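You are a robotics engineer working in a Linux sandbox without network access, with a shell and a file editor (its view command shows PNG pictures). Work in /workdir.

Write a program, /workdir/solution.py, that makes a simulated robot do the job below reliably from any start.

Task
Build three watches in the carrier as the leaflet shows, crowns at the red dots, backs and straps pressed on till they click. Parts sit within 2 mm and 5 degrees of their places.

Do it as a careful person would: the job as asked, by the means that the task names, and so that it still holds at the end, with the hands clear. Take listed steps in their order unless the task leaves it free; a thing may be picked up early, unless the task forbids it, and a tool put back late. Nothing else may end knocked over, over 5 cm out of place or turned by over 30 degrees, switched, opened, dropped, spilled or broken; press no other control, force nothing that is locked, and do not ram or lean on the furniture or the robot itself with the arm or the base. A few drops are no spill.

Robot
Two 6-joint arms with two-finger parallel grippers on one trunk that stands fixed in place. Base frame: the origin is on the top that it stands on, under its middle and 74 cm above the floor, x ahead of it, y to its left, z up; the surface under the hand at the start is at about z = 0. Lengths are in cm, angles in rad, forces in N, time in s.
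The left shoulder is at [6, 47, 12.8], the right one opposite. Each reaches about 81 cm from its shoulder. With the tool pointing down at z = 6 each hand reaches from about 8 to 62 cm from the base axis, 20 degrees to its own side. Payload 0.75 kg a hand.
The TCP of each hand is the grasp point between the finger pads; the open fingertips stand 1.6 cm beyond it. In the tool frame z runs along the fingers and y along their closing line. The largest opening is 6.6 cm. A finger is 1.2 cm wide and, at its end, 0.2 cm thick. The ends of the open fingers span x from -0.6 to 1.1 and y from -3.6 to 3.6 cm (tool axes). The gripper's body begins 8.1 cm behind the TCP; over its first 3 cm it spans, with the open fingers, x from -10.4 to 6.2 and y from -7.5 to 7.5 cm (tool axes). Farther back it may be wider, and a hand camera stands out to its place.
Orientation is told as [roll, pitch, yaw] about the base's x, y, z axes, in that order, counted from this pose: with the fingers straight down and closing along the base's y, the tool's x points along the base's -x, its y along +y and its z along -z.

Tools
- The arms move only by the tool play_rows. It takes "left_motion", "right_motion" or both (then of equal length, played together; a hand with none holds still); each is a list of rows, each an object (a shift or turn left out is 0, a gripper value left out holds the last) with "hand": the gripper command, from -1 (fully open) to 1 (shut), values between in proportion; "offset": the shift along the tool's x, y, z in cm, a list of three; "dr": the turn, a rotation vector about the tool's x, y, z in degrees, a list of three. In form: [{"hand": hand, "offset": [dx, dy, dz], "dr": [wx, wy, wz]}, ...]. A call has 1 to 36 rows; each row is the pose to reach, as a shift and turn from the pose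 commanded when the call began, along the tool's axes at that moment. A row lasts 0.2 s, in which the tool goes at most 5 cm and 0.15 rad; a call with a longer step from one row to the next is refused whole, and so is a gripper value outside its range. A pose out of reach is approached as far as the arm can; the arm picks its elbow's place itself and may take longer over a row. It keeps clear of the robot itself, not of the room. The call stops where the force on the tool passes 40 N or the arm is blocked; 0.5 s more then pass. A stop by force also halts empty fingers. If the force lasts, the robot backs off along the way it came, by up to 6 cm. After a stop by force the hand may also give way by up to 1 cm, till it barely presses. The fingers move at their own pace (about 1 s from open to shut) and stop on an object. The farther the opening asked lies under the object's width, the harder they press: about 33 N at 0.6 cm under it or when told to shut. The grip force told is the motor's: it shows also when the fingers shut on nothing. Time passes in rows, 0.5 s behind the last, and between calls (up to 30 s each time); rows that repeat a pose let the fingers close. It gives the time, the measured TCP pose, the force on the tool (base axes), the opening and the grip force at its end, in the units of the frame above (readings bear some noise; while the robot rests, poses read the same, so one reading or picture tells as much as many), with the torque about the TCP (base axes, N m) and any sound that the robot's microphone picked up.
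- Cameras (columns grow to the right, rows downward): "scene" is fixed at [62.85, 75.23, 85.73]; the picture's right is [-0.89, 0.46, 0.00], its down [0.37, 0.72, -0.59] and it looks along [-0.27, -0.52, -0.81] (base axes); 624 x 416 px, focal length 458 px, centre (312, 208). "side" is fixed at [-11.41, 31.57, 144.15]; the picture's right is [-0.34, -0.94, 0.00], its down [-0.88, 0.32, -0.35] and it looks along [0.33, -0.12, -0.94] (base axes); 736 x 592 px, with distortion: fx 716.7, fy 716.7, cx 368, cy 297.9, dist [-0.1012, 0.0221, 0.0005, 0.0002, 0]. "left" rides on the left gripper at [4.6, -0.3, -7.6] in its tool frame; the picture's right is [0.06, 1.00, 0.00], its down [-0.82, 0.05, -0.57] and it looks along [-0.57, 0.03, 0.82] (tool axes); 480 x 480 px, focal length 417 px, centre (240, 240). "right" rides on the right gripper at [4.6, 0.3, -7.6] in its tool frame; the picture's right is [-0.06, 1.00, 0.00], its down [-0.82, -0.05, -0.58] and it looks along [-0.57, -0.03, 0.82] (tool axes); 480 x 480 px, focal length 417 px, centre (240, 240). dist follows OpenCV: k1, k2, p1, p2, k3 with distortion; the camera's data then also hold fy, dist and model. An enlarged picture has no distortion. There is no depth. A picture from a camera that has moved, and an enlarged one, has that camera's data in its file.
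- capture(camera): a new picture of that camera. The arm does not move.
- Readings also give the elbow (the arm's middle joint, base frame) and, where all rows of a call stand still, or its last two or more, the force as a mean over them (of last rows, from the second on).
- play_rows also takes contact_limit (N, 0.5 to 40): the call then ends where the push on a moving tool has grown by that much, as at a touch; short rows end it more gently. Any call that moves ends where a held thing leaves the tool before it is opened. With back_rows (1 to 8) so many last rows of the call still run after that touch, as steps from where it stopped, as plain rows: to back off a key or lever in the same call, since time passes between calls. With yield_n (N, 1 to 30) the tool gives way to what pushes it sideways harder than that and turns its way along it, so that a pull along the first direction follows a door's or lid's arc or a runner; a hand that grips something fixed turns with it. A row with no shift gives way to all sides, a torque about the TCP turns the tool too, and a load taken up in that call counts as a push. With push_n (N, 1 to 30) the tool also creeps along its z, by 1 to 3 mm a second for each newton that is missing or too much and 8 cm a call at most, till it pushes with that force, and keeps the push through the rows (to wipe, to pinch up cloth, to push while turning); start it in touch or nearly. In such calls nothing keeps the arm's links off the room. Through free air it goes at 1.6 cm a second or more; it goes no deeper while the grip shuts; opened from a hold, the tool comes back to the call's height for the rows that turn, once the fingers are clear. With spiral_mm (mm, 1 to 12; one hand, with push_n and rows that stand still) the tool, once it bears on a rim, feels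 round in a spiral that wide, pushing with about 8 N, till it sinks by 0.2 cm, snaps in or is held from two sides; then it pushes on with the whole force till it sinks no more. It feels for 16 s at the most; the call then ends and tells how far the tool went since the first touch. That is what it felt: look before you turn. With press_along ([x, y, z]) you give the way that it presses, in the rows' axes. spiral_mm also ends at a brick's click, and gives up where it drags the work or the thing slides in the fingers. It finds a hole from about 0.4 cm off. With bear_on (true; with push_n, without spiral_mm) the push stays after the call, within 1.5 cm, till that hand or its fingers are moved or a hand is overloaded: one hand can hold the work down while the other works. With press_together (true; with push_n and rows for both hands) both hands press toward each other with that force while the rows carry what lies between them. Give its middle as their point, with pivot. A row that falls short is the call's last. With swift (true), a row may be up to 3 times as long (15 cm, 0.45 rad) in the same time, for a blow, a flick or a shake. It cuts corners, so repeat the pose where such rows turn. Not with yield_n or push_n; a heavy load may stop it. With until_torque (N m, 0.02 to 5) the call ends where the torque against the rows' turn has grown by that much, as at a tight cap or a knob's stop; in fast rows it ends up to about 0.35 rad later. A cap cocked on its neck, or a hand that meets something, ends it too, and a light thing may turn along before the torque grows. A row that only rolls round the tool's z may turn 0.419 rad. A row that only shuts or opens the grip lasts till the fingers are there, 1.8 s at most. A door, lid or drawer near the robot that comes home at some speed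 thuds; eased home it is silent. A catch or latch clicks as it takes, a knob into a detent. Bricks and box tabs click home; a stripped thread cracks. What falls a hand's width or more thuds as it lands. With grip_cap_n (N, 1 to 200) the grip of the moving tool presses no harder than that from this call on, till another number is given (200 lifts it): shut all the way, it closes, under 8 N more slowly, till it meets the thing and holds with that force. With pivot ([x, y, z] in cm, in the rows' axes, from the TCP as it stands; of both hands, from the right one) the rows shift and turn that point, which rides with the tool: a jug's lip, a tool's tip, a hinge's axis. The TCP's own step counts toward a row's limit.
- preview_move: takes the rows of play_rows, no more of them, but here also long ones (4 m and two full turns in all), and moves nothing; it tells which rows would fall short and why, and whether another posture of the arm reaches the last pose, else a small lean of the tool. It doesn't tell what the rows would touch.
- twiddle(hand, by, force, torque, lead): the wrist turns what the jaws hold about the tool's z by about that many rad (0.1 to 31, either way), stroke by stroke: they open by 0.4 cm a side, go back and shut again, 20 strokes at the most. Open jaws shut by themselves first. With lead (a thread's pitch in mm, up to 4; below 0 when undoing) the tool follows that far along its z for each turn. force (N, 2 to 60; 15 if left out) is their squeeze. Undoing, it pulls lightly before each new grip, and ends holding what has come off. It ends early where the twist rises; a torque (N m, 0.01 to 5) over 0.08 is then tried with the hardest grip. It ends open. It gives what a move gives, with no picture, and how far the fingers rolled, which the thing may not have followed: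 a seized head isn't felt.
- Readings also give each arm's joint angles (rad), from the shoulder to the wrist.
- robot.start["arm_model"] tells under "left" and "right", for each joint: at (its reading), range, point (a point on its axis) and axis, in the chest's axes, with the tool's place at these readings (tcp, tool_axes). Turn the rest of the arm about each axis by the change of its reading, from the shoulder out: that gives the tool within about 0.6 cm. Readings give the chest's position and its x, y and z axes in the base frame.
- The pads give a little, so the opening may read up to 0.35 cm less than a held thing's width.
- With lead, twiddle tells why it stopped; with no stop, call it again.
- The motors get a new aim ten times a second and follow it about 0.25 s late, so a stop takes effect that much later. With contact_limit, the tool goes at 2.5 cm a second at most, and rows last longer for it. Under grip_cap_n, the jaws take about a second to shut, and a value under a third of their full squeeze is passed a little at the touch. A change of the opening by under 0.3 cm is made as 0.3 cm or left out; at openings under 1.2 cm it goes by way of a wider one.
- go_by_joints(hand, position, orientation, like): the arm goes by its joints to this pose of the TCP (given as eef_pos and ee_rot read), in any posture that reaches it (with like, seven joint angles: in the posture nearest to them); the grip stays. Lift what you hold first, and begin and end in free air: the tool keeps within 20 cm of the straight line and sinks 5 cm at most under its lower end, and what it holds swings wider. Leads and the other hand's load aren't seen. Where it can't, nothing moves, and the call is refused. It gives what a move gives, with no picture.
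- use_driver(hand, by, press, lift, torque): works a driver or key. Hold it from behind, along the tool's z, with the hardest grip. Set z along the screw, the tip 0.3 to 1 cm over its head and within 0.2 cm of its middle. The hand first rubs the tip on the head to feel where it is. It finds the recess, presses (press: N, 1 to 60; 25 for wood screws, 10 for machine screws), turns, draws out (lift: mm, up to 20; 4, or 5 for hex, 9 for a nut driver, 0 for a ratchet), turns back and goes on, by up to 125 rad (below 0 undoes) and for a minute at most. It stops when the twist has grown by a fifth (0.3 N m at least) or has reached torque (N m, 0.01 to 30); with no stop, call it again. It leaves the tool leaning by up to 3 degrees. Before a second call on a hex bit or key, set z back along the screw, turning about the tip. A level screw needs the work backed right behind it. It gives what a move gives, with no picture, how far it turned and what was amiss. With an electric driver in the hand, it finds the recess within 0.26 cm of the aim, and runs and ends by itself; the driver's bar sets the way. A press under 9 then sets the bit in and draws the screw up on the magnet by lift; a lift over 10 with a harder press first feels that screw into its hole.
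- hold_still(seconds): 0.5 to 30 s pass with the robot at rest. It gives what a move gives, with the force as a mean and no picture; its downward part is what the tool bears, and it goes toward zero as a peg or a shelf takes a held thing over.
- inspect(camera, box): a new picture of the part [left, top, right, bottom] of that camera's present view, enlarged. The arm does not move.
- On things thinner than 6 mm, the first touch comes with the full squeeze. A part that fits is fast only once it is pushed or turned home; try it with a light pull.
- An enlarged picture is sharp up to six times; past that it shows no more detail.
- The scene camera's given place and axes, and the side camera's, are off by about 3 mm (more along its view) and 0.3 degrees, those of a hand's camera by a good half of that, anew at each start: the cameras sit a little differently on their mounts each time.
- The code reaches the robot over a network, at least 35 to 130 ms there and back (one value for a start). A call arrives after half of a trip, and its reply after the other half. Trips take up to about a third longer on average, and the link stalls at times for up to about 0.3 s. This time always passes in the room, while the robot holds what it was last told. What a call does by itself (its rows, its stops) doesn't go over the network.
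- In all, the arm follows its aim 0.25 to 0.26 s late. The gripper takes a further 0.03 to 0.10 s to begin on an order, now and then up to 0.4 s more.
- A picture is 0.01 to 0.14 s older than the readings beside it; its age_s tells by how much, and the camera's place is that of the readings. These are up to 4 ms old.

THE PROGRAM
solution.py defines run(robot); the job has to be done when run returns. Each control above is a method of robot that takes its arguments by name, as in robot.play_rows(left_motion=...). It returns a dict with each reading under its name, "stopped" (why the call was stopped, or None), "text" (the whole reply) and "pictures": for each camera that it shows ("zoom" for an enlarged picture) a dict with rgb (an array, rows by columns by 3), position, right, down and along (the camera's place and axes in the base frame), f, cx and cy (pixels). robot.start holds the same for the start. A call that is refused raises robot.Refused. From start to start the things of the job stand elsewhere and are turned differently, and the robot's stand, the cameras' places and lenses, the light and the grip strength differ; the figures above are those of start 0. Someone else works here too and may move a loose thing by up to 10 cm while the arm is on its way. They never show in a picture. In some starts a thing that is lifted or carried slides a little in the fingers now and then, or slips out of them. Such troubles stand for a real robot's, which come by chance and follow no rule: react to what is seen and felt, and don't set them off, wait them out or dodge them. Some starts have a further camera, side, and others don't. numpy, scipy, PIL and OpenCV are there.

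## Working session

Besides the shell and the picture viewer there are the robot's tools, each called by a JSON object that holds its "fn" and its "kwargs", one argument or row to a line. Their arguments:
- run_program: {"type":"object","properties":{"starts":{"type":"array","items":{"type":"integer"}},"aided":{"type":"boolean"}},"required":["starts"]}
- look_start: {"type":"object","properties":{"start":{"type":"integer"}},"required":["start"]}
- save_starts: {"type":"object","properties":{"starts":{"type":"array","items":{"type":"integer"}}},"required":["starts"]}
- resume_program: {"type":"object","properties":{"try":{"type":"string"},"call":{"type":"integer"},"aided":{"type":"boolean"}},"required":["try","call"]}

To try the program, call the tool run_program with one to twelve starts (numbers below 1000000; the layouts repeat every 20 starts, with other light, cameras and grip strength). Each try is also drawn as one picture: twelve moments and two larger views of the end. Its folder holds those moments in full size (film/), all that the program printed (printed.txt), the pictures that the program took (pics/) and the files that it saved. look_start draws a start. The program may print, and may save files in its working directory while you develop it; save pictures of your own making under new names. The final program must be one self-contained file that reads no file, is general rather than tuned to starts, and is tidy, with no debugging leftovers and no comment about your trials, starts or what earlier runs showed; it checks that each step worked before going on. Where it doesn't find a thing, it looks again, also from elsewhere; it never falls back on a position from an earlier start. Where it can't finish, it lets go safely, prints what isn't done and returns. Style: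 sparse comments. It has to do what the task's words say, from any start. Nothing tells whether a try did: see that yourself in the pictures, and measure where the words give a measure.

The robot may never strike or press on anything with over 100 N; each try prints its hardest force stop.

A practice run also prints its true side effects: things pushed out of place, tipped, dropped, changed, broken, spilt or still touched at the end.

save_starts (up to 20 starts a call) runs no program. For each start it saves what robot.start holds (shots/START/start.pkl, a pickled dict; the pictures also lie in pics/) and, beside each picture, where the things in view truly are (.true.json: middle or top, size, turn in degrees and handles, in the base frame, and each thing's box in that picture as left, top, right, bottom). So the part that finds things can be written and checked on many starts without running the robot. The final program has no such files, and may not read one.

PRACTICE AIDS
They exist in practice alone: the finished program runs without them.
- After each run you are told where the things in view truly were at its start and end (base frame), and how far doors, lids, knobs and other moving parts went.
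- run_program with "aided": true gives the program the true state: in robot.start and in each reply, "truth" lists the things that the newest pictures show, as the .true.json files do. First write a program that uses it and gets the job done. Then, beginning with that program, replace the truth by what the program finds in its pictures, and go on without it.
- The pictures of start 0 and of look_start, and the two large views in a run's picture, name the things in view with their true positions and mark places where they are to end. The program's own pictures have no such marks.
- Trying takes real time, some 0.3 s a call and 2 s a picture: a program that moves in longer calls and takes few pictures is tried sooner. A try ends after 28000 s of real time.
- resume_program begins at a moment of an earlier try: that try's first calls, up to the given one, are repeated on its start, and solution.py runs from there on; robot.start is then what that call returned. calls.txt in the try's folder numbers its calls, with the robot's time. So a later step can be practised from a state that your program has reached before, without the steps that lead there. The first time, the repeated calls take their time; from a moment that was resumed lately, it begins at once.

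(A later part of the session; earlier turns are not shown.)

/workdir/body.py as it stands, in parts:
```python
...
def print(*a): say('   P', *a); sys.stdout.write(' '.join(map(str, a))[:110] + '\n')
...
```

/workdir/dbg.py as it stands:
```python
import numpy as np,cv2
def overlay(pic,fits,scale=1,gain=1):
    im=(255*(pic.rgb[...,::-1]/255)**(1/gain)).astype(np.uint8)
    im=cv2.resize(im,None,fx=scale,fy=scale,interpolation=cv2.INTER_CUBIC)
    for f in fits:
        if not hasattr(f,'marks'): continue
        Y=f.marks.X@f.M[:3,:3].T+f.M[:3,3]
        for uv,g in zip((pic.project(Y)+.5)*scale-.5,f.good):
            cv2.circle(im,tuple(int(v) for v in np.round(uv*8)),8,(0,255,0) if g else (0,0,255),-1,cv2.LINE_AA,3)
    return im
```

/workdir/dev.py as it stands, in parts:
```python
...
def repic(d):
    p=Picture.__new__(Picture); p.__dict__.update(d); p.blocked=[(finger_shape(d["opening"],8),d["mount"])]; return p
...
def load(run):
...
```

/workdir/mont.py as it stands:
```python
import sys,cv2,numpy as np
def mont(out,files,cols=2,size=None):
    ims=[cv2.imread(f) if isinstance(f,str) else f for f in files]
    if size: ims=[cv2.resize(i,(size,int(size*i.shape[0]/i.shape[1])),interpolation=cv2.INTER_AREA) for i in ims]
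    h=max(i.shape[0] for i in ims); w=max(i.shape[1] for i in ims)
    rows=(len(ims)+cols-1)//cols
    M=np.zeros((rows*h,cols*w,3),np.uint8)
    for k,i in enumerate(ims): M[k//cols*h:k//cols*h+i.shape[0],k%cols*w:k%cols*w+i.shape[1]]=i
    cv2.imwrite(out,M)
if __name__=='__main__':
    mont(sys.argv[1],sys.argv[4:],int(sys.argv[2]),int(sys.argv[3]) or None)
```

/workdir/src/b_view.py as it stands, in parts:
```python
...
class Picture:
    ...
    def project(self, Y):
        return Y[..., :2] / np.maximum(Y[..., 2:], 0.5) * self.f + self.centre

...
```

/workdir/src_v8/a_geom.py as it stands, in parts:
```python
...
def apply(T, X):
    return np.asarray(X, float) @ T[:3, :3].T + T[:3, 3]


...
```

View /workdir/v/a.png

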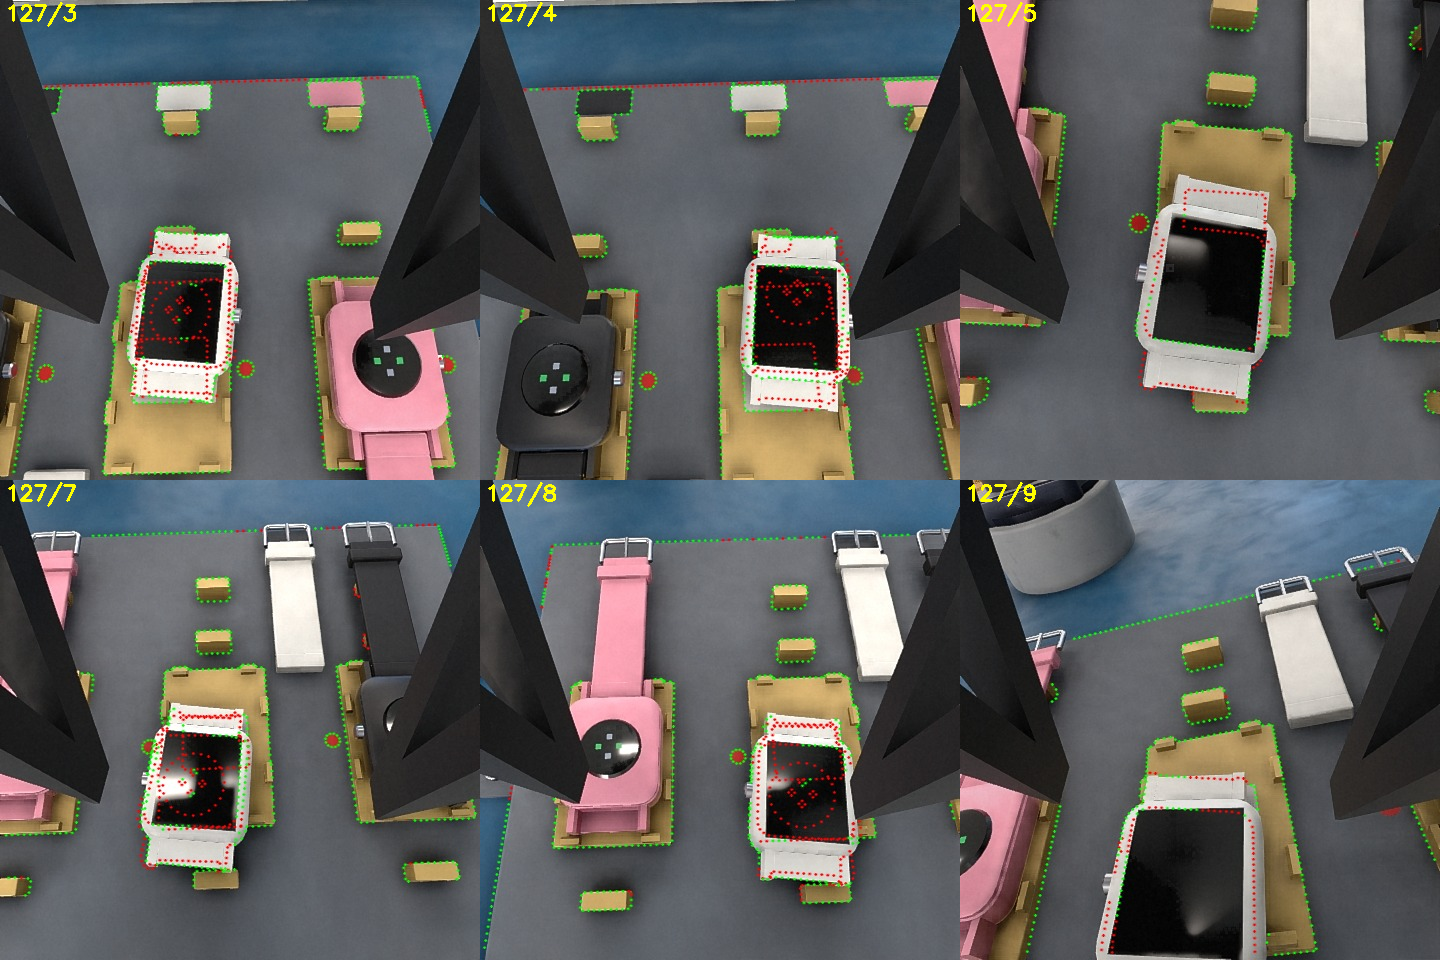

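```bash
cd /workdir && cat dev.py; cat shapefit.py | head -70; grep -n "class Shape" -A62 src/a_geom.py src/b_view.py | cut -d- -f3- | head -90
```

```text
import pickle,glob,sys,time
for f in sorted(glob.glob('/workdir/src/*.py')): exec(compile(open(f).read(),f,'exec'))
from dbg import overlay
from mont import mont
rad=np.radians; deg=np.degrees
np.set_printoptions(suppress=True,linewidth=200)
def start(i): return pickle.load(open(f'/workdir/shots/{i}/start.pkl','rb'))
def repic(d):
    p=Picture.__new__(Picture); p.__dict__.update(d); p.blocked=[(finger_shape(d["opening"],8),d["mount"])]; return p
def survey(n):
    return [(s,repic(d)) for s,d in pickle.load(open(glob.glob(f'/workdir/runs/0[12][90]_start{n}/log.pkl')[0],'rb'))]
SURV=[20,21,23,27,29,31,33,38]
def load(run):
    d=glob.glob(f'/workdir/runs/{run}*')[0]
    if glob.glob(d+'/stream.pkl'):
        P,L=[],[]; f=open(d+'/stream.pkl','rb')
        try:
            while 1:
                e=pickle.load(f); (P if 'png' in e else L).append(e)
        except Exception: pass
    else: P,L=pickle.load(open(d+'/log.pkl','rb'))
    pics={}
    for d in P:
        d=dict(d); d['rgb']=cv2.imdecode(d.pop('png'),1); pics[d['n']]=d
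    return pics,L
def shp(name,tint,opening=None):
    return shape_of('carrier',tint or TINTS) if name=='carrier' else finger_shape(opening,8) if name=='?' else shape_of(name,tint)
def refit(pics,e,**k):
    p=repic(pics[e['n']]); a=dict(M0=e['M0'],doubt=e['doubt'],ground=e['ground'],slide=e['slide'],reach=e['reach'],others=[(shp(n,t,e['opening']),M) for n,t,M in e['others']]); a.update(k)
    return p,fit(p,shp(e['name'],e['tint']),**a)
def crop(p,fs,c,R=100,S=3,gain=1.4):
    im=overlay(p,fs,S,gain); return cv2.getRectSubPix(im,(2*R*S,2*R*S),(float(c[0])*S,float(c[1])*S))[::-1,::-1].copy()
def last(L,n,name): return [e for e in L if e['n']==n and e['name']==name][-1]
import sys,pickle,time
exec(open('shapes_p.py').read())
from scipy.optimize import least_squares
from dbg import overlay
from mont import mont
def shapefit(build,par,pics,Ms,fixed,ground,rounds=5,creases=True,others=None):
    par=dict(par); keys=[k for k in par if k not in fixed]; x0=np.array([par[k] for k in keys])
    for it in range(rounds):
        sh=build(NS(**par)); data=[]
        reach=[8,6,4,3,2.5,2.5,2.5][it]
        for i,(pic,M) in enumerate(zip(pics,Ms)):
            m=Marks(pic,[(sh,M)]+(others[i] if others else []),ground,gap=4,creases=creases and it>0); f,st=m.seek(pic,M,reach); k=st>2
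            data.append((m.edge[k],m.t[k],m.across[k],f[k]))
        for sub in range(2):
            x=np.array([par[k] for k in keys]); E=build(NS(**par)).lines()
            dE=[(build(NS(**{**par,k:par[k]+1e-4})).lines()-E)/1e-4 for k in keys]
            n=len(keys); H=np.zeros((n+6*len(pics),)*2); g=np.zeros(len(H)); res=[]
            for i,((e,t,ac,f),pic,M) in enumerate(zip(data,pics,Ms)):
                pt=lambda E:E[e,0]+t[:,None]*(E[e,1]-E[e,0])
                X=pt(E); r=((f-pic.project(apply(M,X)))*ac).sum(1); Jp=jacobian(pic,M,X,ac)
                J=np.zeros((len(r),len(H))); J[:,n+6*i:n+6*i+6]=Jp
                for j in range(n): J[:,j]=(Jp[:,:3]*pt(dE[j])).sum(1)
                w=1/(1+(r/(0.3*reach))**2); H+=J.T@(J*w[:,None]); g+=J.T@(w*r); res.append(r)
            H[range(n),range(n)]+=1/0.1**2; g[:n]+=(x0-x)/0.1**2; H+=np.eye(len(H))*1e-3
            d=np.linalg.solve(H,g)
            for j,k in enumerate(keys): par[k]+=d[j]
            Ms=[M@step_pose(d[n+6*i:n+6*i+6]) for i,M in enumerate(Ms)]
    sd=np.sqrt(np.diag(inv(H)))
    print('med res',[round(float(np.median(abs(r))),2) for r in res])
    print(' '.join(f'{k}={par[k]:.3f}'+('?' if sd[j]>0.01 else '') for j,k in enumerate(keys)))
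    return par,Ms
def run(name,build,pics,T,fixed,ground,creases=True):
    par=P[name]; sh=build(NS(**par)); Ms=[]
    for pic in pics:
        f=fit(pic,sh,inv(pic.told)@T,[2,2,1,.08,.08,.08],ground=ground,slide=pic.f*0.12,reach=16)
        f=fit(pic,sh,f.M,[2,2,1,.08,.08,.08],ground=ground,reach=11); Ms.append(f.M)
    par,Ms=shapefit(build,par,pics,Ms,fixed,ground,creases=creases); par,Ms=shapefit(build,par,pics,Ms,fixed,ground,creases=creases)
    sh=build(NS(**par)); fs=[fit(pic,sh,M,[2,2,1,.08,.08,.08],ground=ground,reach=3,creases=creases) for pic,M in zip(pics,Ms)]
    for pic,f in zip(pics,fs):
        C=T@inv(f.M); print('share',round(f.share,2),'err',round(f.error,2),'cam err',(C[:3,3]-pic.told[:3,3]).round(2),np.degrees(turn_of(C@inv(pic.told))).round(1))
    mont(f'v/{name}.png',[overlay(p,[f])[:480,:480] for p,f in zip(pics,fs)][:6],3)
    return par,Ms
L5=pickle.load(open('runs/005_start0/log.pkl','rb'));L6=pickle.load(open('runs/006_start0/log.pkl','rb'))
G=lambda L,*t:[Picture(l['pic']) for l in L if l['tag'] in t]
rad=np.radians
if __name__=='__main__':
    w=sys.argv[1:]
    if 'case' in w: run('case',case,G(L5,'case'),flat(30.7,43.7,0,rad(101)),['L','lh'],'mat')
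    if 'board' in w: run('board',board,G(L6,'board'),flat(49.9,45,1.3,rad(-85)),['b','h','fl'],'tray')
    if 'cell' in w: run('cell',cell,G(L6,'cell'),flat(42.3,44.3,1.3,rad(-85)),['b'],'tray')
    if 'back' in w: run('back',back,G(L5,'back'),flat(24.6,-12,1.3,rad(-111)),['b','H'],'tray')
    if 'carrier' in w:
        L4=pickle.load(open('runs/004_start0/log.pkl','rb'))
        run('carrier',carrier,G(L6,'nest')[:4]+[Picture(L4[2]['pic']),Picture(L4[6]['pic'])]+G(L6,'nest')[4:]+G(L6,'nest_full')+G(L5,'nestr_full')+[Picture(L4[i]['pic']) for i in (3,7,10,12,14,16,18)],flat(34.57,10.31,1.5,rad(-90)),[],'mat')
    if 'strap' in w:
        run('strap',strap,G(L5,'strap_full'),flat(37.1,-17.3,1.0,rad(-111))@flat(0,-5.95),['L','H'],'tray')
        run('buckle',buckle,G(L5,'strap'),flat(37.4,-12.5,1.0,rad(-111))@flat(0,4.55),['w','H'],'tray')
src/a_geom.py:86:class Shape:
    """A union of convex solids, each with a material."""

    def __init__(self):
        self.solids, self.edges, self.planes = [], [], None

    def loft(self, rings, material, sharp=True):
        rings = np.array(rings, float)
        middle = rings.mean((0, 1))
        nxt = np.roll(rings, -1, 1)
        sides = unit(np.cross(nxt[1:] - rings[:-1], rings[1:] - nxt[:-1]))
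        mids = (rings[1:] + rings[:-1] + nxt[1:] + nxt[:-1]) / 4
        sides *= np.sign(((mids - middle) * sides).sum(-1, keepdims=True))
        caps = unit(np.cross(rings[[0, -1]] - middle, nxt[[0, -1]] - middle).sum(1))
        caps *= np.sign(((rings[[0, -1]].mean(1) - middle) * caps).sum(-1, keepdims=True))
        normals = np.vstack([sides.reshape(-1, 3), caps])
        on = np.vstack([mids.reshape(-1, 3), rings[[0, -1]].mean(1)])
        self.solids.append((normals, (normals * on).sum(1), rings.reshape(-1, 3), material))
        if sharp:
            n = rings.shape[1]
            faces = np.concatenate([np.tile(caps[0], (1, n, 1)), sides, np.tile(caps[1], (1, n, 1))])
            self.edges.append(np.stack([rings, nxt, faces[:-1], faces[1:]], 2).reshape(-1, 4, 3))
            self.edges.append(np.stack([rings[:-1], rings[1:], np.roll(sides, 1, 1), sides], 2).reshape(-1, 4, 3))
        return self

    def prism(self, outline, z0, z1, material, sharp=True):
        return self.loft([raised(outline, z0), raised(outline, z1)], material, sharp)

    def label(self, outline, z, material):
        self.prism(outline, z - 0.01, z + 0.003, material)
        self.edges[-2:] = [self.edges[-2][len(outline):]]
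        return self

    def ring(self, section, material):
        """A closed wall; section holds, for each corner of its cross-section, the outline that it follows."""
        section = np.array(section).transpose(1, 0, 2)
        for a, b in zip(section, np.roll(section, -1, 0)):
            self.loft([a, b], material)
            self.edges[-2:] = [self.edges[-1]]
        return self

    def lines(self):
        return np.concatenate(self.edges)

    def corners(self):
        return np.vstack([solid[2] for solid in self.solids])

    def join(self, other, T):
        """Add another shape, placed at T."""
        E, R = other.lines(), T[:3, :3]
        self.solids += [(normals @ R.T, offsets + normals @ R.T @ T[:3, 3], apply(T, corners), material)
                        for normals, offsets, corners, material in other.solids]
        self.edges.append(np.concatenate([apply(T, E[:, :2]), E[:, 2:] @ R.T], 1))
        return self

    def holds(self, X):
        """Which of the points X lie inside."""
        if self.planes is None:
            most = max(len(solid[1]) for solid in self.solids)
            self.planes = np.array([np.resize(np.c_[normals, -offsets], (most, 4)) for normals, offsets, _, _ in self.solids])
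        return (self.planes @ np.c_[X, np.ones(len(X))].T < 0).all(1).any(0)
```

```bash
cd /workdir && cat src/b_view.py; cat hooks.py
```

```text
# ---------------------------------------------------------------- fitting shapes to pictures

PAINT = {'mat': (60, 110, 150), 'plate': (92, 95, 104), 'tray': (135, 135, 142), 'gold': (212, 172, 98),
         'dot': (205, 35, 40), 'black': (38, 38, 41), 'white': (228, 226, 222), 'pink': (242, 152, 175),
         'screen': (150, 150, 156), 'flex': (225, 145, 30), 'pcb': (150, 28, 42), 'steel': (185, 183, 186),
         'tape': (205, 168, 15), 'lens': (25, 26, 30), 'green': (60, 180, 90), 'diode': (140, 148, 170),
         'foil': (185, 183, 186), 'mirror': (100, 100, 104), 'glass': (30, 30, 34), 'finger': (40, 40, 44),
         'other': (205, 205, 210)}
MATERIALS = list(PAINT)
COLOURS = np.array(list(PAINT.values()), float)
PLATE_PAINT, TRAY, BLACK, TAPE, FOIL, MIRROR, FINGER, OTHER = map(
    MATERIALS.index, ('plate', 'tray', 'black', 'tape', 'foil', 'mirror', 'finger', 'other'))


class Picture:
    def __init__(self, data):
        self.rgb = np.asarray(data['rgb'])[..., :3].astype(np.uint8)
        self.f = float(data['f'])
        self.centre = np.array([data['cx'], data['cy']], float) - 0.5
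        self.size = np.array(self.rgb.shape[1::-1])
        u, _, vt = np.linalg.svd(np.array([data['right'], data['down'], data['along']], float).T)
        self.told = pose(data['position'], u @ vt)

    def project(self, Y):
        return Y[..., :2] / np.maximum(Y[..., 2:], 0.5) * self.f + self.centre

    def rays(self, uv):
        uv = np.asarray(uv, float)
        return np.concatenate([(uv - self.centre) / self.f, np.ones(uv.shape[:-1] + (1,))], -1)

    def inside(self, uv, margin=0):
        return ((uv >= margin) & (uv <= self.size - 1 - margin)).all(-1)

    @lru_cache(8)
    def smooth(self, sigma):
        return cv2.GaussianBlur(self.rgb.astype(np.float32), (0, 0), sigma)

    def sample(self, uv, sigma=0.8):
        grid = uv.reshape(len(uv), -1, 2).astype(np.float32)
        got = cv2.remap(self.smooth(sigma), grid, None, cv2.INTER_LINEAR, borderMode=cv2.BORDER_REPLICATE)
        return got.reshape(uv.shape[:-1] + (3,))


def cast(pic, scene, uv, ground):
    """What the pixels uv see of scene, a list of (shape, pose in the camera): depth, material, normal, index."""
    rays = pic.rays(uv)
    depth = np.full(len(uv), 1e4)
    material = np.full(len(uv), MATERIALS.index(ground))
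    normal = np.tile(scene[0][1][:3, 2], (len(uv), 1))
    owner = np.full(len(uv), -1)
    for index, (shape, M) in enumerate(scene):
        eye = -M[:3, :3].T @ M[:3, 3]
        dirs = rays @ M[:3, :3]
        for normals, offsets, corners, name in shape.solids:
            Y = apply(M, corners)
            if Y[:, 2].min() > 0.5:
                box = pic.project(Y)
                near = np.flatnonzero(((uv >= box.min(0)) & (uv <= box.max(0))).all(1))
            else:
                near = np.arange(len(uv))
            if not len(near):
                continue
            slope = dirs[near] @ normals.T
            t = (offsets - normals @ eye) / np.where(np.abs(slope) < 1e-9, 1e-9, slope)
            enter = np.where(slope < 0, t, -1e9)
            first = enter.max(1)
            hit = (first < np.where(slope < 0, 1e9, t).min(1)) & (first > 0) & (first < depth[near])
            at = near[hit]
            depth[at], material[at], owner[at] = first[hit], MATERIALS.index(name), index
            normal[at] = normals[enter[hit].argmax(1)] @ M[:3, :3].T
    return depth, material, normal, owner


class Marks:
    """Points on the edges of scene[0] that the picture should show, with the change of colour across them."""

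    def __init__(self, pic, scene, ground, creases=False, fingers=False):
        shape, M = scene[0]
        E = shape.lines()
        eye = -M[:3, :3].T @ M[:3, 3]
        facing = (((eye - E[:, 0])[:, None] * E[:, 2:]).sum(-1) > 0).any(1)
        A, B = apply(M, E[:, 0]), apply(M, E[:, 1])
        length = norm(pic.project(A) - pic.project(B), axis=1)
        gap = np.clip(length[facing].sum() / 400, 3, 6)
        count = np.where(facing & (length > 2.5) & (np.maximum(A[:, 2], B[:, 2]) > 2),
                         np.clip(np.round(length / gap), 1, 150), 0).astype(int)
        edge = np.repeat(np.arange(len(E)), count)
        t = (np.arange(len(edge)) - np.repeat(np.cumsum(count) - count, count) + 0.5) / count[edge]
        Y = A[edge] + t[:, None] * (B - A)[edge]
        keep = pic.inside(pic.project(Y), 4) & (Y[:, 2] > 2)
        edge, t, Y = edge[keep], t[keep], Y[keep]
        uv = pic.project(Y)
        along = unit(pic.project(Y + 0.01 * unit(B - A)[edge]) - uv)
        across = along[:, ::-1] * [1, -1]
        wide = 4 + pic.f / 140
        probes = [uv + k * across for k in (-0.3, 0.3, -2.0, 2.0, -wide, wide)]
        depth, material, normal, owner = (a.reshape((6, len(uv)) + a.shape[1:])
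                                          for a in cast(pic, scene, np.concatenate(probes), ground))
        slack = 0.02 + 3 * Y[:, 2] / pic.f
        keep = (depth[:2].min(0) > Y[:, 2] - slack) & (owner[:2] == 0).any(0) & (material[:4] != OTHER).all(0)
        if not fingers:
            keep &= (material != FINGER).all(0)
        crease = material[0] == material[1]
        bent = ((normal[0] * normal[1]).sum(1) < 0.8) | (np.abs(depth[0] - depth[1]) > 0.15)
        colours = COLOURS[material[2:4]]
        change = colours[1] - colours[0]
        crease |= norm(change, axis=1) < 22
        # The light on a steep face is unknown, so there only the change of hue counts.
        steep = normal[2:4] @ M[:3, 2] < 0.7
        own = unit(np.where(steep[0][:, None], colours[0], colours[1]))
        hue = change - own * (change * own).sum(1, keepdims=True)
        by_hue = steep.any(0) & (norm(hue, axis=1) > 30) & (not fingers)
        change = np.where(by_hue[:, None], hue, change)
        keep &= (~crease | (bent & creases)) & (material[0] == material[2]) & (material[1] == material[3])
        self.edge, self.t, self.crease = edge[keep], t[keep], crease[keep]
        self.X = (E[edge, 0] + t[:, None] * (E[edge, 1] - E[edge, 0]))[keep]
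        self.across, self.along = across[keep], along[keep]
        self.change = np.where(self.crease[:, None], 3 ** -0.5, unit(change[keep]))
        shiny = np.isin(material[2:4], (FOIL, MIRROR)).any(0) & (material[2:4] != TAPE).all(0)
        self.weight = np.where(shiny & (pic.f > 600), 0.15, np.where(by_hue, 0.4, 1.0))[keep]
        # Glossy black may look lighter than the grey beside it.
        self.glossy = (((material[2:4] == BLACK) & ~steep).any(0) & np.isin(material[2:4], (PLATE_PAINT, TRAY)).any(0))[keep]

    def strength(self, slope, pick=slice(None), crease=0.6):
        """How well the colour slopes (mark, place, rgb) match."""
        s = (slope * self.change[pick, None]).sum(-1)
        return np.where(self.crease[pick, None], crease * np.abs(s), np.where(self.glossy[pick, None], np.maximum(s, -0.6 * s), s))

    def seek(self, pic, M, reach):
        """Note the best edge within reach px of each mark: its place and its strength."""
        uv = pic.project(apply(M, self.X))
        sigma = 0.8 if reach < 6 else 1.4
        k = np.arange(-np.ceil(reach) - 2, np.ceil(reach) + 2.1, 1.0)
        line = uv[:, None] + k[None, :, None] * self.across[:, None]
        profile = sum(pic.sample(line + s * self.along[:, None], sigma) for s in (-2, 0, 2)) / 3
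        s = self.strength((profile[:, 2:] - profile[:, :-2]) / 2)
        left, mid, right, k = s[:, :-2], s[:, 1:-1], s[:, 2:], k[2:-2]
        peak = (mid >= left) & (mid > right) & (mid > 0)
        best = np.where(peak, mid * np.exp(-0.5 * (k / (0.8 * reach)) ** 2), 0).argmax(1)
        i = np.arange(len(uv)), best
        shift = k[best] + 0.5 * (left[i] - right[i]) / np.minimum(left[i] - 2 * mid[i] + right[i], -1e-6) * peak[i]
        self.found = uv + shift[:, None] * self.across
        self.clarity = np.where(peak[i] & pic.inside(self.found, 2), mid[i] * sigma / 0.8, 0)

    def pull(self, pic, M, reach):
        """The normal equations for a step of the shape, in its own axes, toward the edges that were found."""
        Y = apply(M, self.X)
        self.miss = ((self.found - pic.project(Y)) * self.across).sum(1)
        g = np.c_[self.across, -(self.across * Y[:, :2]).sum(1) / Y[:, 2]] * (pic.f / Y[:, 2:]) @ M[:3, :3]
        J = np.c_[g, np.cross(self.X, g)]
        trust = np.clip((self.clarity - 1.0) / 6, 0, 1) * self.weight
        w = trust / (1 + (self.miss / (0.3 * reach)) ** 2) ** 2 / (0.6 * reach) ** 2
        return J.T @ (J * w[:, None]), J.T @ (w * self.miss)

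    def result(self, M):
        self.good = (np.abs(self.miss) < 1.5) & (self.clarity > 2)
        sure = ~self.crease
        share = np.average(self.good[sure], weights=self.weight[sure]) if sure.any() else 0.0
        f = Fit(M, share, int(self.good.sum()), len(self.good))
        f.marks, f.good, f.error = self, self.good, float(np.sqrt((self.miss[self.good] ** 2).mean())) if self.good.any() else 9.0  # DEBUG
        return f

    def slide(self, pic, M, reach):
        """The shift in the picture, up to reach px, at which the marks match best, and that match."""
        pick = np.arange(0, len(self.X), len(self.X) // 250 + 1)
        uv = pic.project(apply(M, self.X))
        best, score = np.zeros(2), 0.0
        while True:
            pitch = max(1.5, reach / 14)
            sigma = round(max(1.0, 0.6 * pitch), 1)
            k = np.arange(-np.ceil(reach / pitch), np.ceil(reach / pitch) + 0.1) * pitch
            shifts = best + np.stack(np.meshgrid(k, k), -1).reshape(-1, 2)
            at, n = uv[pick, None] + shifts, sigma * self.across[pick, None]
            s = np.tanh(self.strength(pic.sample(at + n, sigma) - pic.sample(at - n, sigma), pick, 0.3) / 45) * pic.inside(at)
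            total = s.mean(0)
            best, score = shifts[total.argmax()], total.max()
            if pitch <= 2.5:
                return best, score
            reach = 2.5 * pitch


class Fit:
    """A pose, with the share and the number of the marks that the picture bears out, and the number in view."""
    error = 9.0  # DEBUG

    def __init__(self, M, share=0.0, count=0, total=0):
        self.M, self.share, self.count, self.total = M, share, count, total


def best_of(fits):
    return max(fits, key=lambda f: f.count * f.share, default=Fit(None))


def fit(pic, shape, M0, doubt, others=(), ground='mat', slide=0, reach=8, creases=False, fingers=False):
    """Fit the pose of shape in the camera, from the guess M0 with the given doubts (own axes, cm and rad)."""
    M = M0.copy()
    prior = np.diag(1 / np.asarray(doubt, float) ** 2) if np.ndim(doubt) == 1 else inv(doubt)

    def look(crease):
        return Marks(pic, [(shape, M)] + list(others), ground, creases=crease, fingers=fingers)

    marks = look(False)
    if len(marks.X) < 8:
        return Fit(M0)
    if slide:
        shift, _ = marks.slide(pic, M, slide)
        M[:2, 3] += shift * apply(M, marks.X)[:, 2].mean() / pic.f
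    reaches = [r for r in (16, 11, 8, 5.5, 4, 3, 2.5, 2.5) if r <= reach]
    for k, r in enumerate(reaches):
        if (k == 0 and slide) or r in (8, 4) or (creases and r == 3):
            marks = look(creases and r <= 3)
            if len(marks.X) < 8:
                return Fit(M0)
        marks.seek(pic, M, r)
        for _ in range(3):
            H, g = marks.pull(pic, M, r)
            M = M @ step_pose(np.linalg.solve(H + prior, g - prior @ step_of(inv(M0) @ M)))
    return marks.result(M)


# ================= development hooks
import pickle, time, sys, traceback, resource
cv2.setNumThreads(1)
np.set_printoptions(suppress=True, linewidth=200)
_T0 = time.time(); _fit = fit; _fits = []; _n = [0]; _job = [None]; _LOG = []
_out = []; _calls = [0]
def say(*a):
    if not _out: _out.append(open('log.txt', 'w', buffering=1))
    _out[0].write(' '.join(map(str, ('[%4.0f c%d]' % (max(x.reply.get('clock', 0) for x in _job[0].arms.values()), _calls[0]), *a))) + '\n')
_shape_of = shape_of
def shape_of(kind, tint=None):
    s = _shape_of(kind, tint); s.key = (kind, tint); return s
def _key(shape): return getattr(shape, 'key', ('?', None))
def _name(shape): return _key(shape)[0]
def fit(pic, shape, M0, doubt, others=(), ground='mat', slide=0, reach=8, **k):
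    f = _fit(pic, shape, M0, doubt, others, ground, slide, reach, **k)
    if sys._getframe(1).f_code.co_name not in ('attempt', 'strays', 'fit_pair') and hasattr(pic, 'eye') and _job[0].shape is not None:
        d = step_of(inv(M0) @ f.M)
        if VERBOSE: say('    fit p%d %s share %.2f n %d err %.2f moved' % (pic.n, _name(shape), f.share, f.count, f.error), np.round(d[:3], 2), np.round(np.degrees(d[3:]), 1))
        pic.fits = [g for g in getattr(pic, 'fits', []) if g[0] is not shape] + [(shape, f)]
        _keep(dict(n=pic.n, name=_name(shape), M0=M0, M=f.M, doubt=doubt, ground=ground, slide=slide, reach=reach, share=f.share, tint=_key(shape)[1],
                         others=[(*_key(s), M) for s, M in others], opening=pic.opening))
        im = pic.rgb[..., ::-1].astype(np.uint8).copy()
        for _, g in pic.fits:
            if hasattr(g, 'marks'):
                for uv, ok in zip(pic.project(apply(g.M, g.marks.X)), g.good):
                    cv2.circle(im, tuple(int(v) for v in np.round(uv * 8)), 6, (0, 255, 0) if ok else (0, 0, 255), -1, cv2.LINE_AA, 3)
        cv2.imwrite('o%03d.jpg' % pic.n, im[::-1, ::-1], [cv2.IMWRITE_JPEG_QUALITY, 92])
    return f
def _keep(d):
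    with open('stream.pkl', 'ab') as f: pickle.dump(d, f)
_look = Arm.look
def _look2(self):
    pic = _look(self); _n[0] += 1; pic.n = _n[0]; pic.opening = self.opening
    _keep(dict(n=pic.n, side=self.side, png=cv2.imencode('.png', pic.rgb.astype(np.uint8))[1], f=pic.f, centre=pic.centre, size=pic.size, told=pic.told, eye=pic.eye, mount=self.mount, opening=self.opening))
    return pic
Arm.look = _look2
_enlarge = Arm.enlarge
def _enlarge2(self, pic, at, size):
    z = _enlarge(self, pic, at, size); _n[0] += 1; z.n = _n[0]; z.opening = self.opening
    _keep(dict(n=z.n, side=self.side, png=cv2.imencode('.png', z.rgb.astype(np.uint8))[1], f=z.f, centre=z.centre, size=z.size, told=z.told, eye=z.eye, mount=self.mount, opening=self.opening))
    return z
Arm.enlarge = _enlarge2
_level = Part.lies_level
def _level2(self):
    if sys._getframe(1).f_code.co_name == 'level_off':
        say(' seen p%d' % _n[0], self.name, _s(inv(self.seat) @ self.at), self.seated() if self.fault()[0] < 2 else 'away')
        if TRUTH and self.name == 'cell' and self.fault()[0] < 2:
            at = _job[0].carrier @ self.at
            t = _job[0].arms['left'].robot.r.capture(camera='scene').get('truth') or []; _calls[0] += 1
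            say('  CELL', [x['centre'] for x in t if 'cell' in x['name'] and norm(np.subtract(x['centre'][:2], at[:2, 3])) < 3])
    return _level(self)
Part.lies_level = _level2
def _trace(cls, name, show):
    old = getattr(cls, name)
    def new(self, *a, **k):
        try:
            r = old(self, *a, **k)
        except Trouble as e:
            say('  !', name, e); raise
        show(self, r, *a, **k); return r
    setattr(cls, name, new)
def _p(T): return np.round(np.r_[T[:3, 3], np.degrees(yaw_of(T) if T[2, 2] > 0 else heading_of(T))], 2)
def _s(T): d = step_of(T); return '%s %s' % (np.round(d[:3], 2), np.round(np.degrees(d[3:]), 1))
def _servo(self, r, arm, observe, goal, *a, **k):
    g = arm.grasp if arm.held else np.eye(4); m = apart(goal() @ g, arm.hand @ g); say('  servo', r, 'p%d' % _n[0], np.round(m[:3], 2), np.round(np.degrees(m[3:]), 1), 'r %.0f' % arm.span(arm.hand))
_trace(Job, 'servo', _servo)
_trace(Job, 'find', lambda s, r, part: say('FOUND', part.label, _p(r if r is not None else part.at), 'p%d' % _n[0]))
_trace(Job, 'pick', lambda s, r, arm, part, hold, grip, T: say(' picked', part.label, arm.side, 'heading %.0f lean %.0f' % (np.degrees(heading_of(grip)), np.degrees(np.arccos(-grip[2, 2]))), 'opening', arm.opening, arm.reply[arm.side + '_grip_force'], _s(arm.grasp @ grip)))
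_trace(Job, 'put', lambda s, r, arm, spot: say(' put', 'seat' if spot is None else spot[:2, 3]))
_trace(Job, 'install', lambda s, r, part: say('INSTALL', part.label, part.done, 'real %.0f' % (time.time() - _T0), 'MB', resource.getrusage(0).ru_maxrss // 1024))
_trace(Job, 'press', lambda s, r, part: say(' pressed', part.label, part.clicked or s.sounds['snap'] > 0, 'popped', s.popped))
_trace(Job, 'nudge', lambda s, r, part: say(' nudged', part.label, 'proud %.2f' % part.proud))
_trace(Job, 'find_carrier', lambda s, r: say('carrier', _p(s.carrier), [p.label for p in s.parts[:3]]))
_send = Arm.send
def _send2(self, steps, opening=None, **o):
    r = _send(self, steps, opening, **o)
    if r['stopped'] or 'heard' in r['text']: say('   EVENT', (r['stopped'] or '')[:90], [l for l in r['text'].split('\n') if 'heard' in l])
    if opening is not None and len(steps) == 2: say('   fingers %.2f ->' % opening, self.opening, r[self.side + '_grip_force'], _p(self.hand))
    if sys._getframe(2).f_code.co_name == 'press': say('   press', r[self.side + '_contact_force'], _p(self.hand))
    return r
Arm.send = _send2
_armed = [None]; _rng = np.random.default_rng(int(time.time() * 1e6) % 2**32); DROP = 0; _dropped_parts = set()
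_put = Job.put
def _put2(self, arm, spot):
    if DROP and arm.held not in _dropped_parts and _rng.random() < DROP: _armed[0] = arm; _dropped_parts.add(arm.held)
    try: _put(self, arm, spot)
    finally: _armed[0] = None
Job.put = _put2
_strays = strays; _last_truth = [None]
def strays(pic, kind, tint, xy, reach):
    r = _strays(pic, kind, tint, xy, reach); j = _job[0]
    say('  strays p%d' % pic.n, kind, 'known' if pic.known else '', np.round(xy, 1), '; '.join('%.2f %s t%.0f' % (m, _p(T @ pose(bounds(kind).mean(0))), np.degrees(tilt_of(T))) for m, T in r[:3]))
    _keep(dict(n=pic.n, name='stray', kind=kind, tint=tint, xy=xy, reach=reach, eye=pic.eye, tints=j.tints, truth=_last_truth[0], share=0,
               known=[(*_key(s), M) for s, M in pic.known]))
    return r
_fit_pair = fit_pair
def fit_pair(pics, kind, tint, T, *a):
    m, R = _fit_pair(pics, kind, tint, T, *a)
    if m > 0.8: say('    pair p%d' % pics[1].n, kind, '%.2f' % m, _p(R @ pose(bounds(kind).mean(0))), 't%.0f' % np.degrees(tilt_of(R)))
    _keep(dict(n=pics[1].n, name='pair', kind=kind, tint=tint, start=T, T=R, share=m, eyes=[p.eye for p in pics], truth=_last_truth[0], known=[[(*_key(s), M) for s, M in p.known] for p in pics]))
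    return m, R
_trace(Job, 'examine', lambda s, r, arm, part, guess, heading: say('  EXAMINED p%d' % _n[0], part.form, 'none' if r[0] is None else '%s t%.0f' % (_p(r[0] @ pose(part.middle)), np.degrees(tilt_of(r[0])))))
_trace(Job, 'check_side', lambda s, r, arm, part, T: say('  SIDE p%d' % _n[0], part.form))
_trace(Job, 'look_along', lambda s, r, part: say(' ALONG p%d' % _n[0], part.name, part.tint, 'lost' if part.at is None else _s(inv(part.seat) @ part.at), 'case', _s(inv(part.watch[0].seat) @ part.watch[0].at), part.watch[0].done))
_turn_over = Job.turn_over; FLIP = 0
def _turn_over2(self, arm):
    part = arm.held; part.fake = False
    _turn_over(self, arm)
    say('  TURNED', part.label, 'p%d' % _n[0])
    if TRUTH: say('  TRUTH', part.name, '; '.join(_truth(self, part.name)), 'trail', np.round(part.trail).tolist())
Job.turn_over = _turn_over2
_lay = Part.lay
def _lay2(self, under):
    _lay(self, under)
    if getattr(self, 'fake', False): self.under, self.holds = True, self.kind.holds[1]
Part.lay = _lay2
_attempt = Job.attempt
def _attempt2(self, step, *args):
    def wrapped(*a):
        try: step(*a)
        except ValueError: say(traceback.format_exc()); raise
    return _attempt(self, wrapped, *args)
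Job.attempt = _attempt2
class _Robot:
    def __init__(self, r):
        self.r = r; self.start = r.start; self.Refused = r.Refused
        if RESUME: _calls[0] = RESUME[0]
        if not all(s in r.start.get('pictures', {}) for s in ('left', 'right')):
            self.start = dict(r.start); self.start.update(self.hold_still(seconds=1.0))
            self.start['pictures'] = {s: self.capture(camera=s)['pictures'][s] for s in ('left', 'right')}
            self.start['arm_model'] = r.start['arm_model']
    def __getattr__(self, name):
        def call(**k):
            drop = False
            if name == 'play_rows' and _armed[0]:
                arm = _armed[0]; key = arm.side + '_motion'
                if key in k and len(k[key]) > 6:
                    n = int(_rng.integers(2, len(k[key]) - 1)); rows = [dict(r) for r in k[key][:n + 2]]
                    rows[n - 1]['hand'] = float(1 - (arm.opening + 0.7) / 3.3); k = dict(k, **{key: rows}); _armed[0] = None; drop = True
            reply = getattr(self.r, name)(**k); _calls[0] += 1
            if drop: reply = dict(reply, stopped='HARNESS drop')
            return reply
        return call
_shoot = Job.shoot; _sweep = [0]
def _shoot2(self, *a, **k):
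    _sweep[0] += 1
    if _sweep[0] > SHOTS: raise SystemError('too many views')
    return _shoot(self, *a, **k)
Job.shoot = _shoot2; SHOTS = 50
_recover = Job.recover
def _truth(job, name=None):
    r = job.arms['left'].robot.r; seen = {}
    for cam in ('scene', 'side', 'left', 'right'):
        try: t = r.capture(camera=cam).get('truth') or []; _calls[0] += 1
        except Exception: continue
        for x in (t['things'] if isinstance(t, dict) and 'things' in t else t): seen[x['name'], tuple(x.get('centre', ()))] = x
    key = {'holed': 'holed', 'buckle': 'buckle', 'back': 'back', 'case': 'case', 'board': 'board', 'cell': 'cell', None: ''}[name]
    _last_truth[0] = [x for x in seen.values() if key in x['name']]
    return ['%s %s y%s t%s' % (x['name'].split()[0], x.get('centre'), x.get('yaw'), x.get('tilt')) for x in seen.values() if key in x['name']]
_part = [None]
def _recover2(self, blind=False):
    _recover(self, blind); part = _part[0]
    if TRUTH and part and part.at is None: say('  TRUTH', part.name, '; '.join(_truth(self, part.name)), 'trail', np.round(part.trail).tolist())
Job.recover = _recover2; TRUTH = False
_STATES = {}
def _save(job):
    _STATES[_calls[0]] = pickle.dumps(dict(
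        parts=[(p.name, p.lane, p.tint, p.at, p.trail, p.done) for p in job.parts], carrier=job.carrier, tints=job.tints,
        arms={s: {k: getattr(a, k) for k in ('levels', 'carriers', 'mounts', 'trim', 'sent', 'parked', 'mount', 'socket')} for s, a in job.arms.items()}))
    pickle.dump(_STATES, open('state.pkl', 'wb'))
def _restore(job, data):
    d = pickle.loads(data); job.carrier = d['carrier']; job.prepare(d['tints'])
    for p, (name, lane, tint, at, last, done) in zip(job.parts, d['parts']): p.at, p.trail, p.done, p.taken, p.clicked = at, last, done, at is not None, done and name in PRESSED; done and p.fix()
    for s, a in job.arms.items(): a.__dict__.update(d['arms'][s])
_install = Job.install
def _install2(self, part):
    _part[0] = part; _sweep[0] = 0; _save(self); part.fake = _rng.random() < FLIP and not part.taken; part.lay(part.under and not part.fake)
    try: _install(self, part)
    except SystemError as e: say('   ! GAVE UP', part.label, e, '; '.join(_truth(self, part.name))); print('gave up', part.label)
    _sweep[0] = -99; _save(self)
Job.install = _install2
def _main(robot, body):
    job = _job[0] = Job(_Robot(robot))
    try:
        if RESUME and RESUME[1]:
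            import base64; _restore(job, base64.b64decode(RESUME[1])); job.find_carrier = lambda: None
        body(job)
    except BaseException:
        say(traceback.format_exc()); sys.stdout.write(traceback.format_exc()[-300:])
    finally:
        print('real', time.time() - _T0)
```

```bash
cd /workdir && cat > zw.py <<'E'
from dev import *
pics,L=load('057_start127')
ims=[]
for n in (3,5,7,8,9,11):
    e=[e for e in L if e['n']==n and e['name']=='watch under'][-1]
    p=repic(pics[n]); c=p.project(apply(e['M'],[0,0,0.7]))
    im=cv2.getRectSubPix(p.rgb[...,::-1].copy(),(240,240),(float(c[0]),float(c[1])))
    ims.append(cv2.resize(im,None,fx=2,fy=2,interpolation=cv2.INTER_CUBIC)[::-1,::-1].copy())
mont('v/a.png',ims,3)
print(sorted(pics))
E
python zw.py
```

```text
[1, 2, 3, 4, 5, 6, 7, 8, 9, 10, 11, 12, 13, 14, 15, 16, 17, 18, 19, 20, 21, 22, 23, 24, 25, 26, 27, 28, 29, 30, 31, 32, 33, 34, 35, 36, 37, 38, 39, 40, 41, 42, 43, 44, 45, 46, 47, 48, 49, 50, 51, 52, 53, 54, 55, 56, 57, 58, 59, 60, 61, 62, 63, 64, 65, 66, 67, 68, 69, 70, 71, 72, 73, 74, 75, 76, 77]
```

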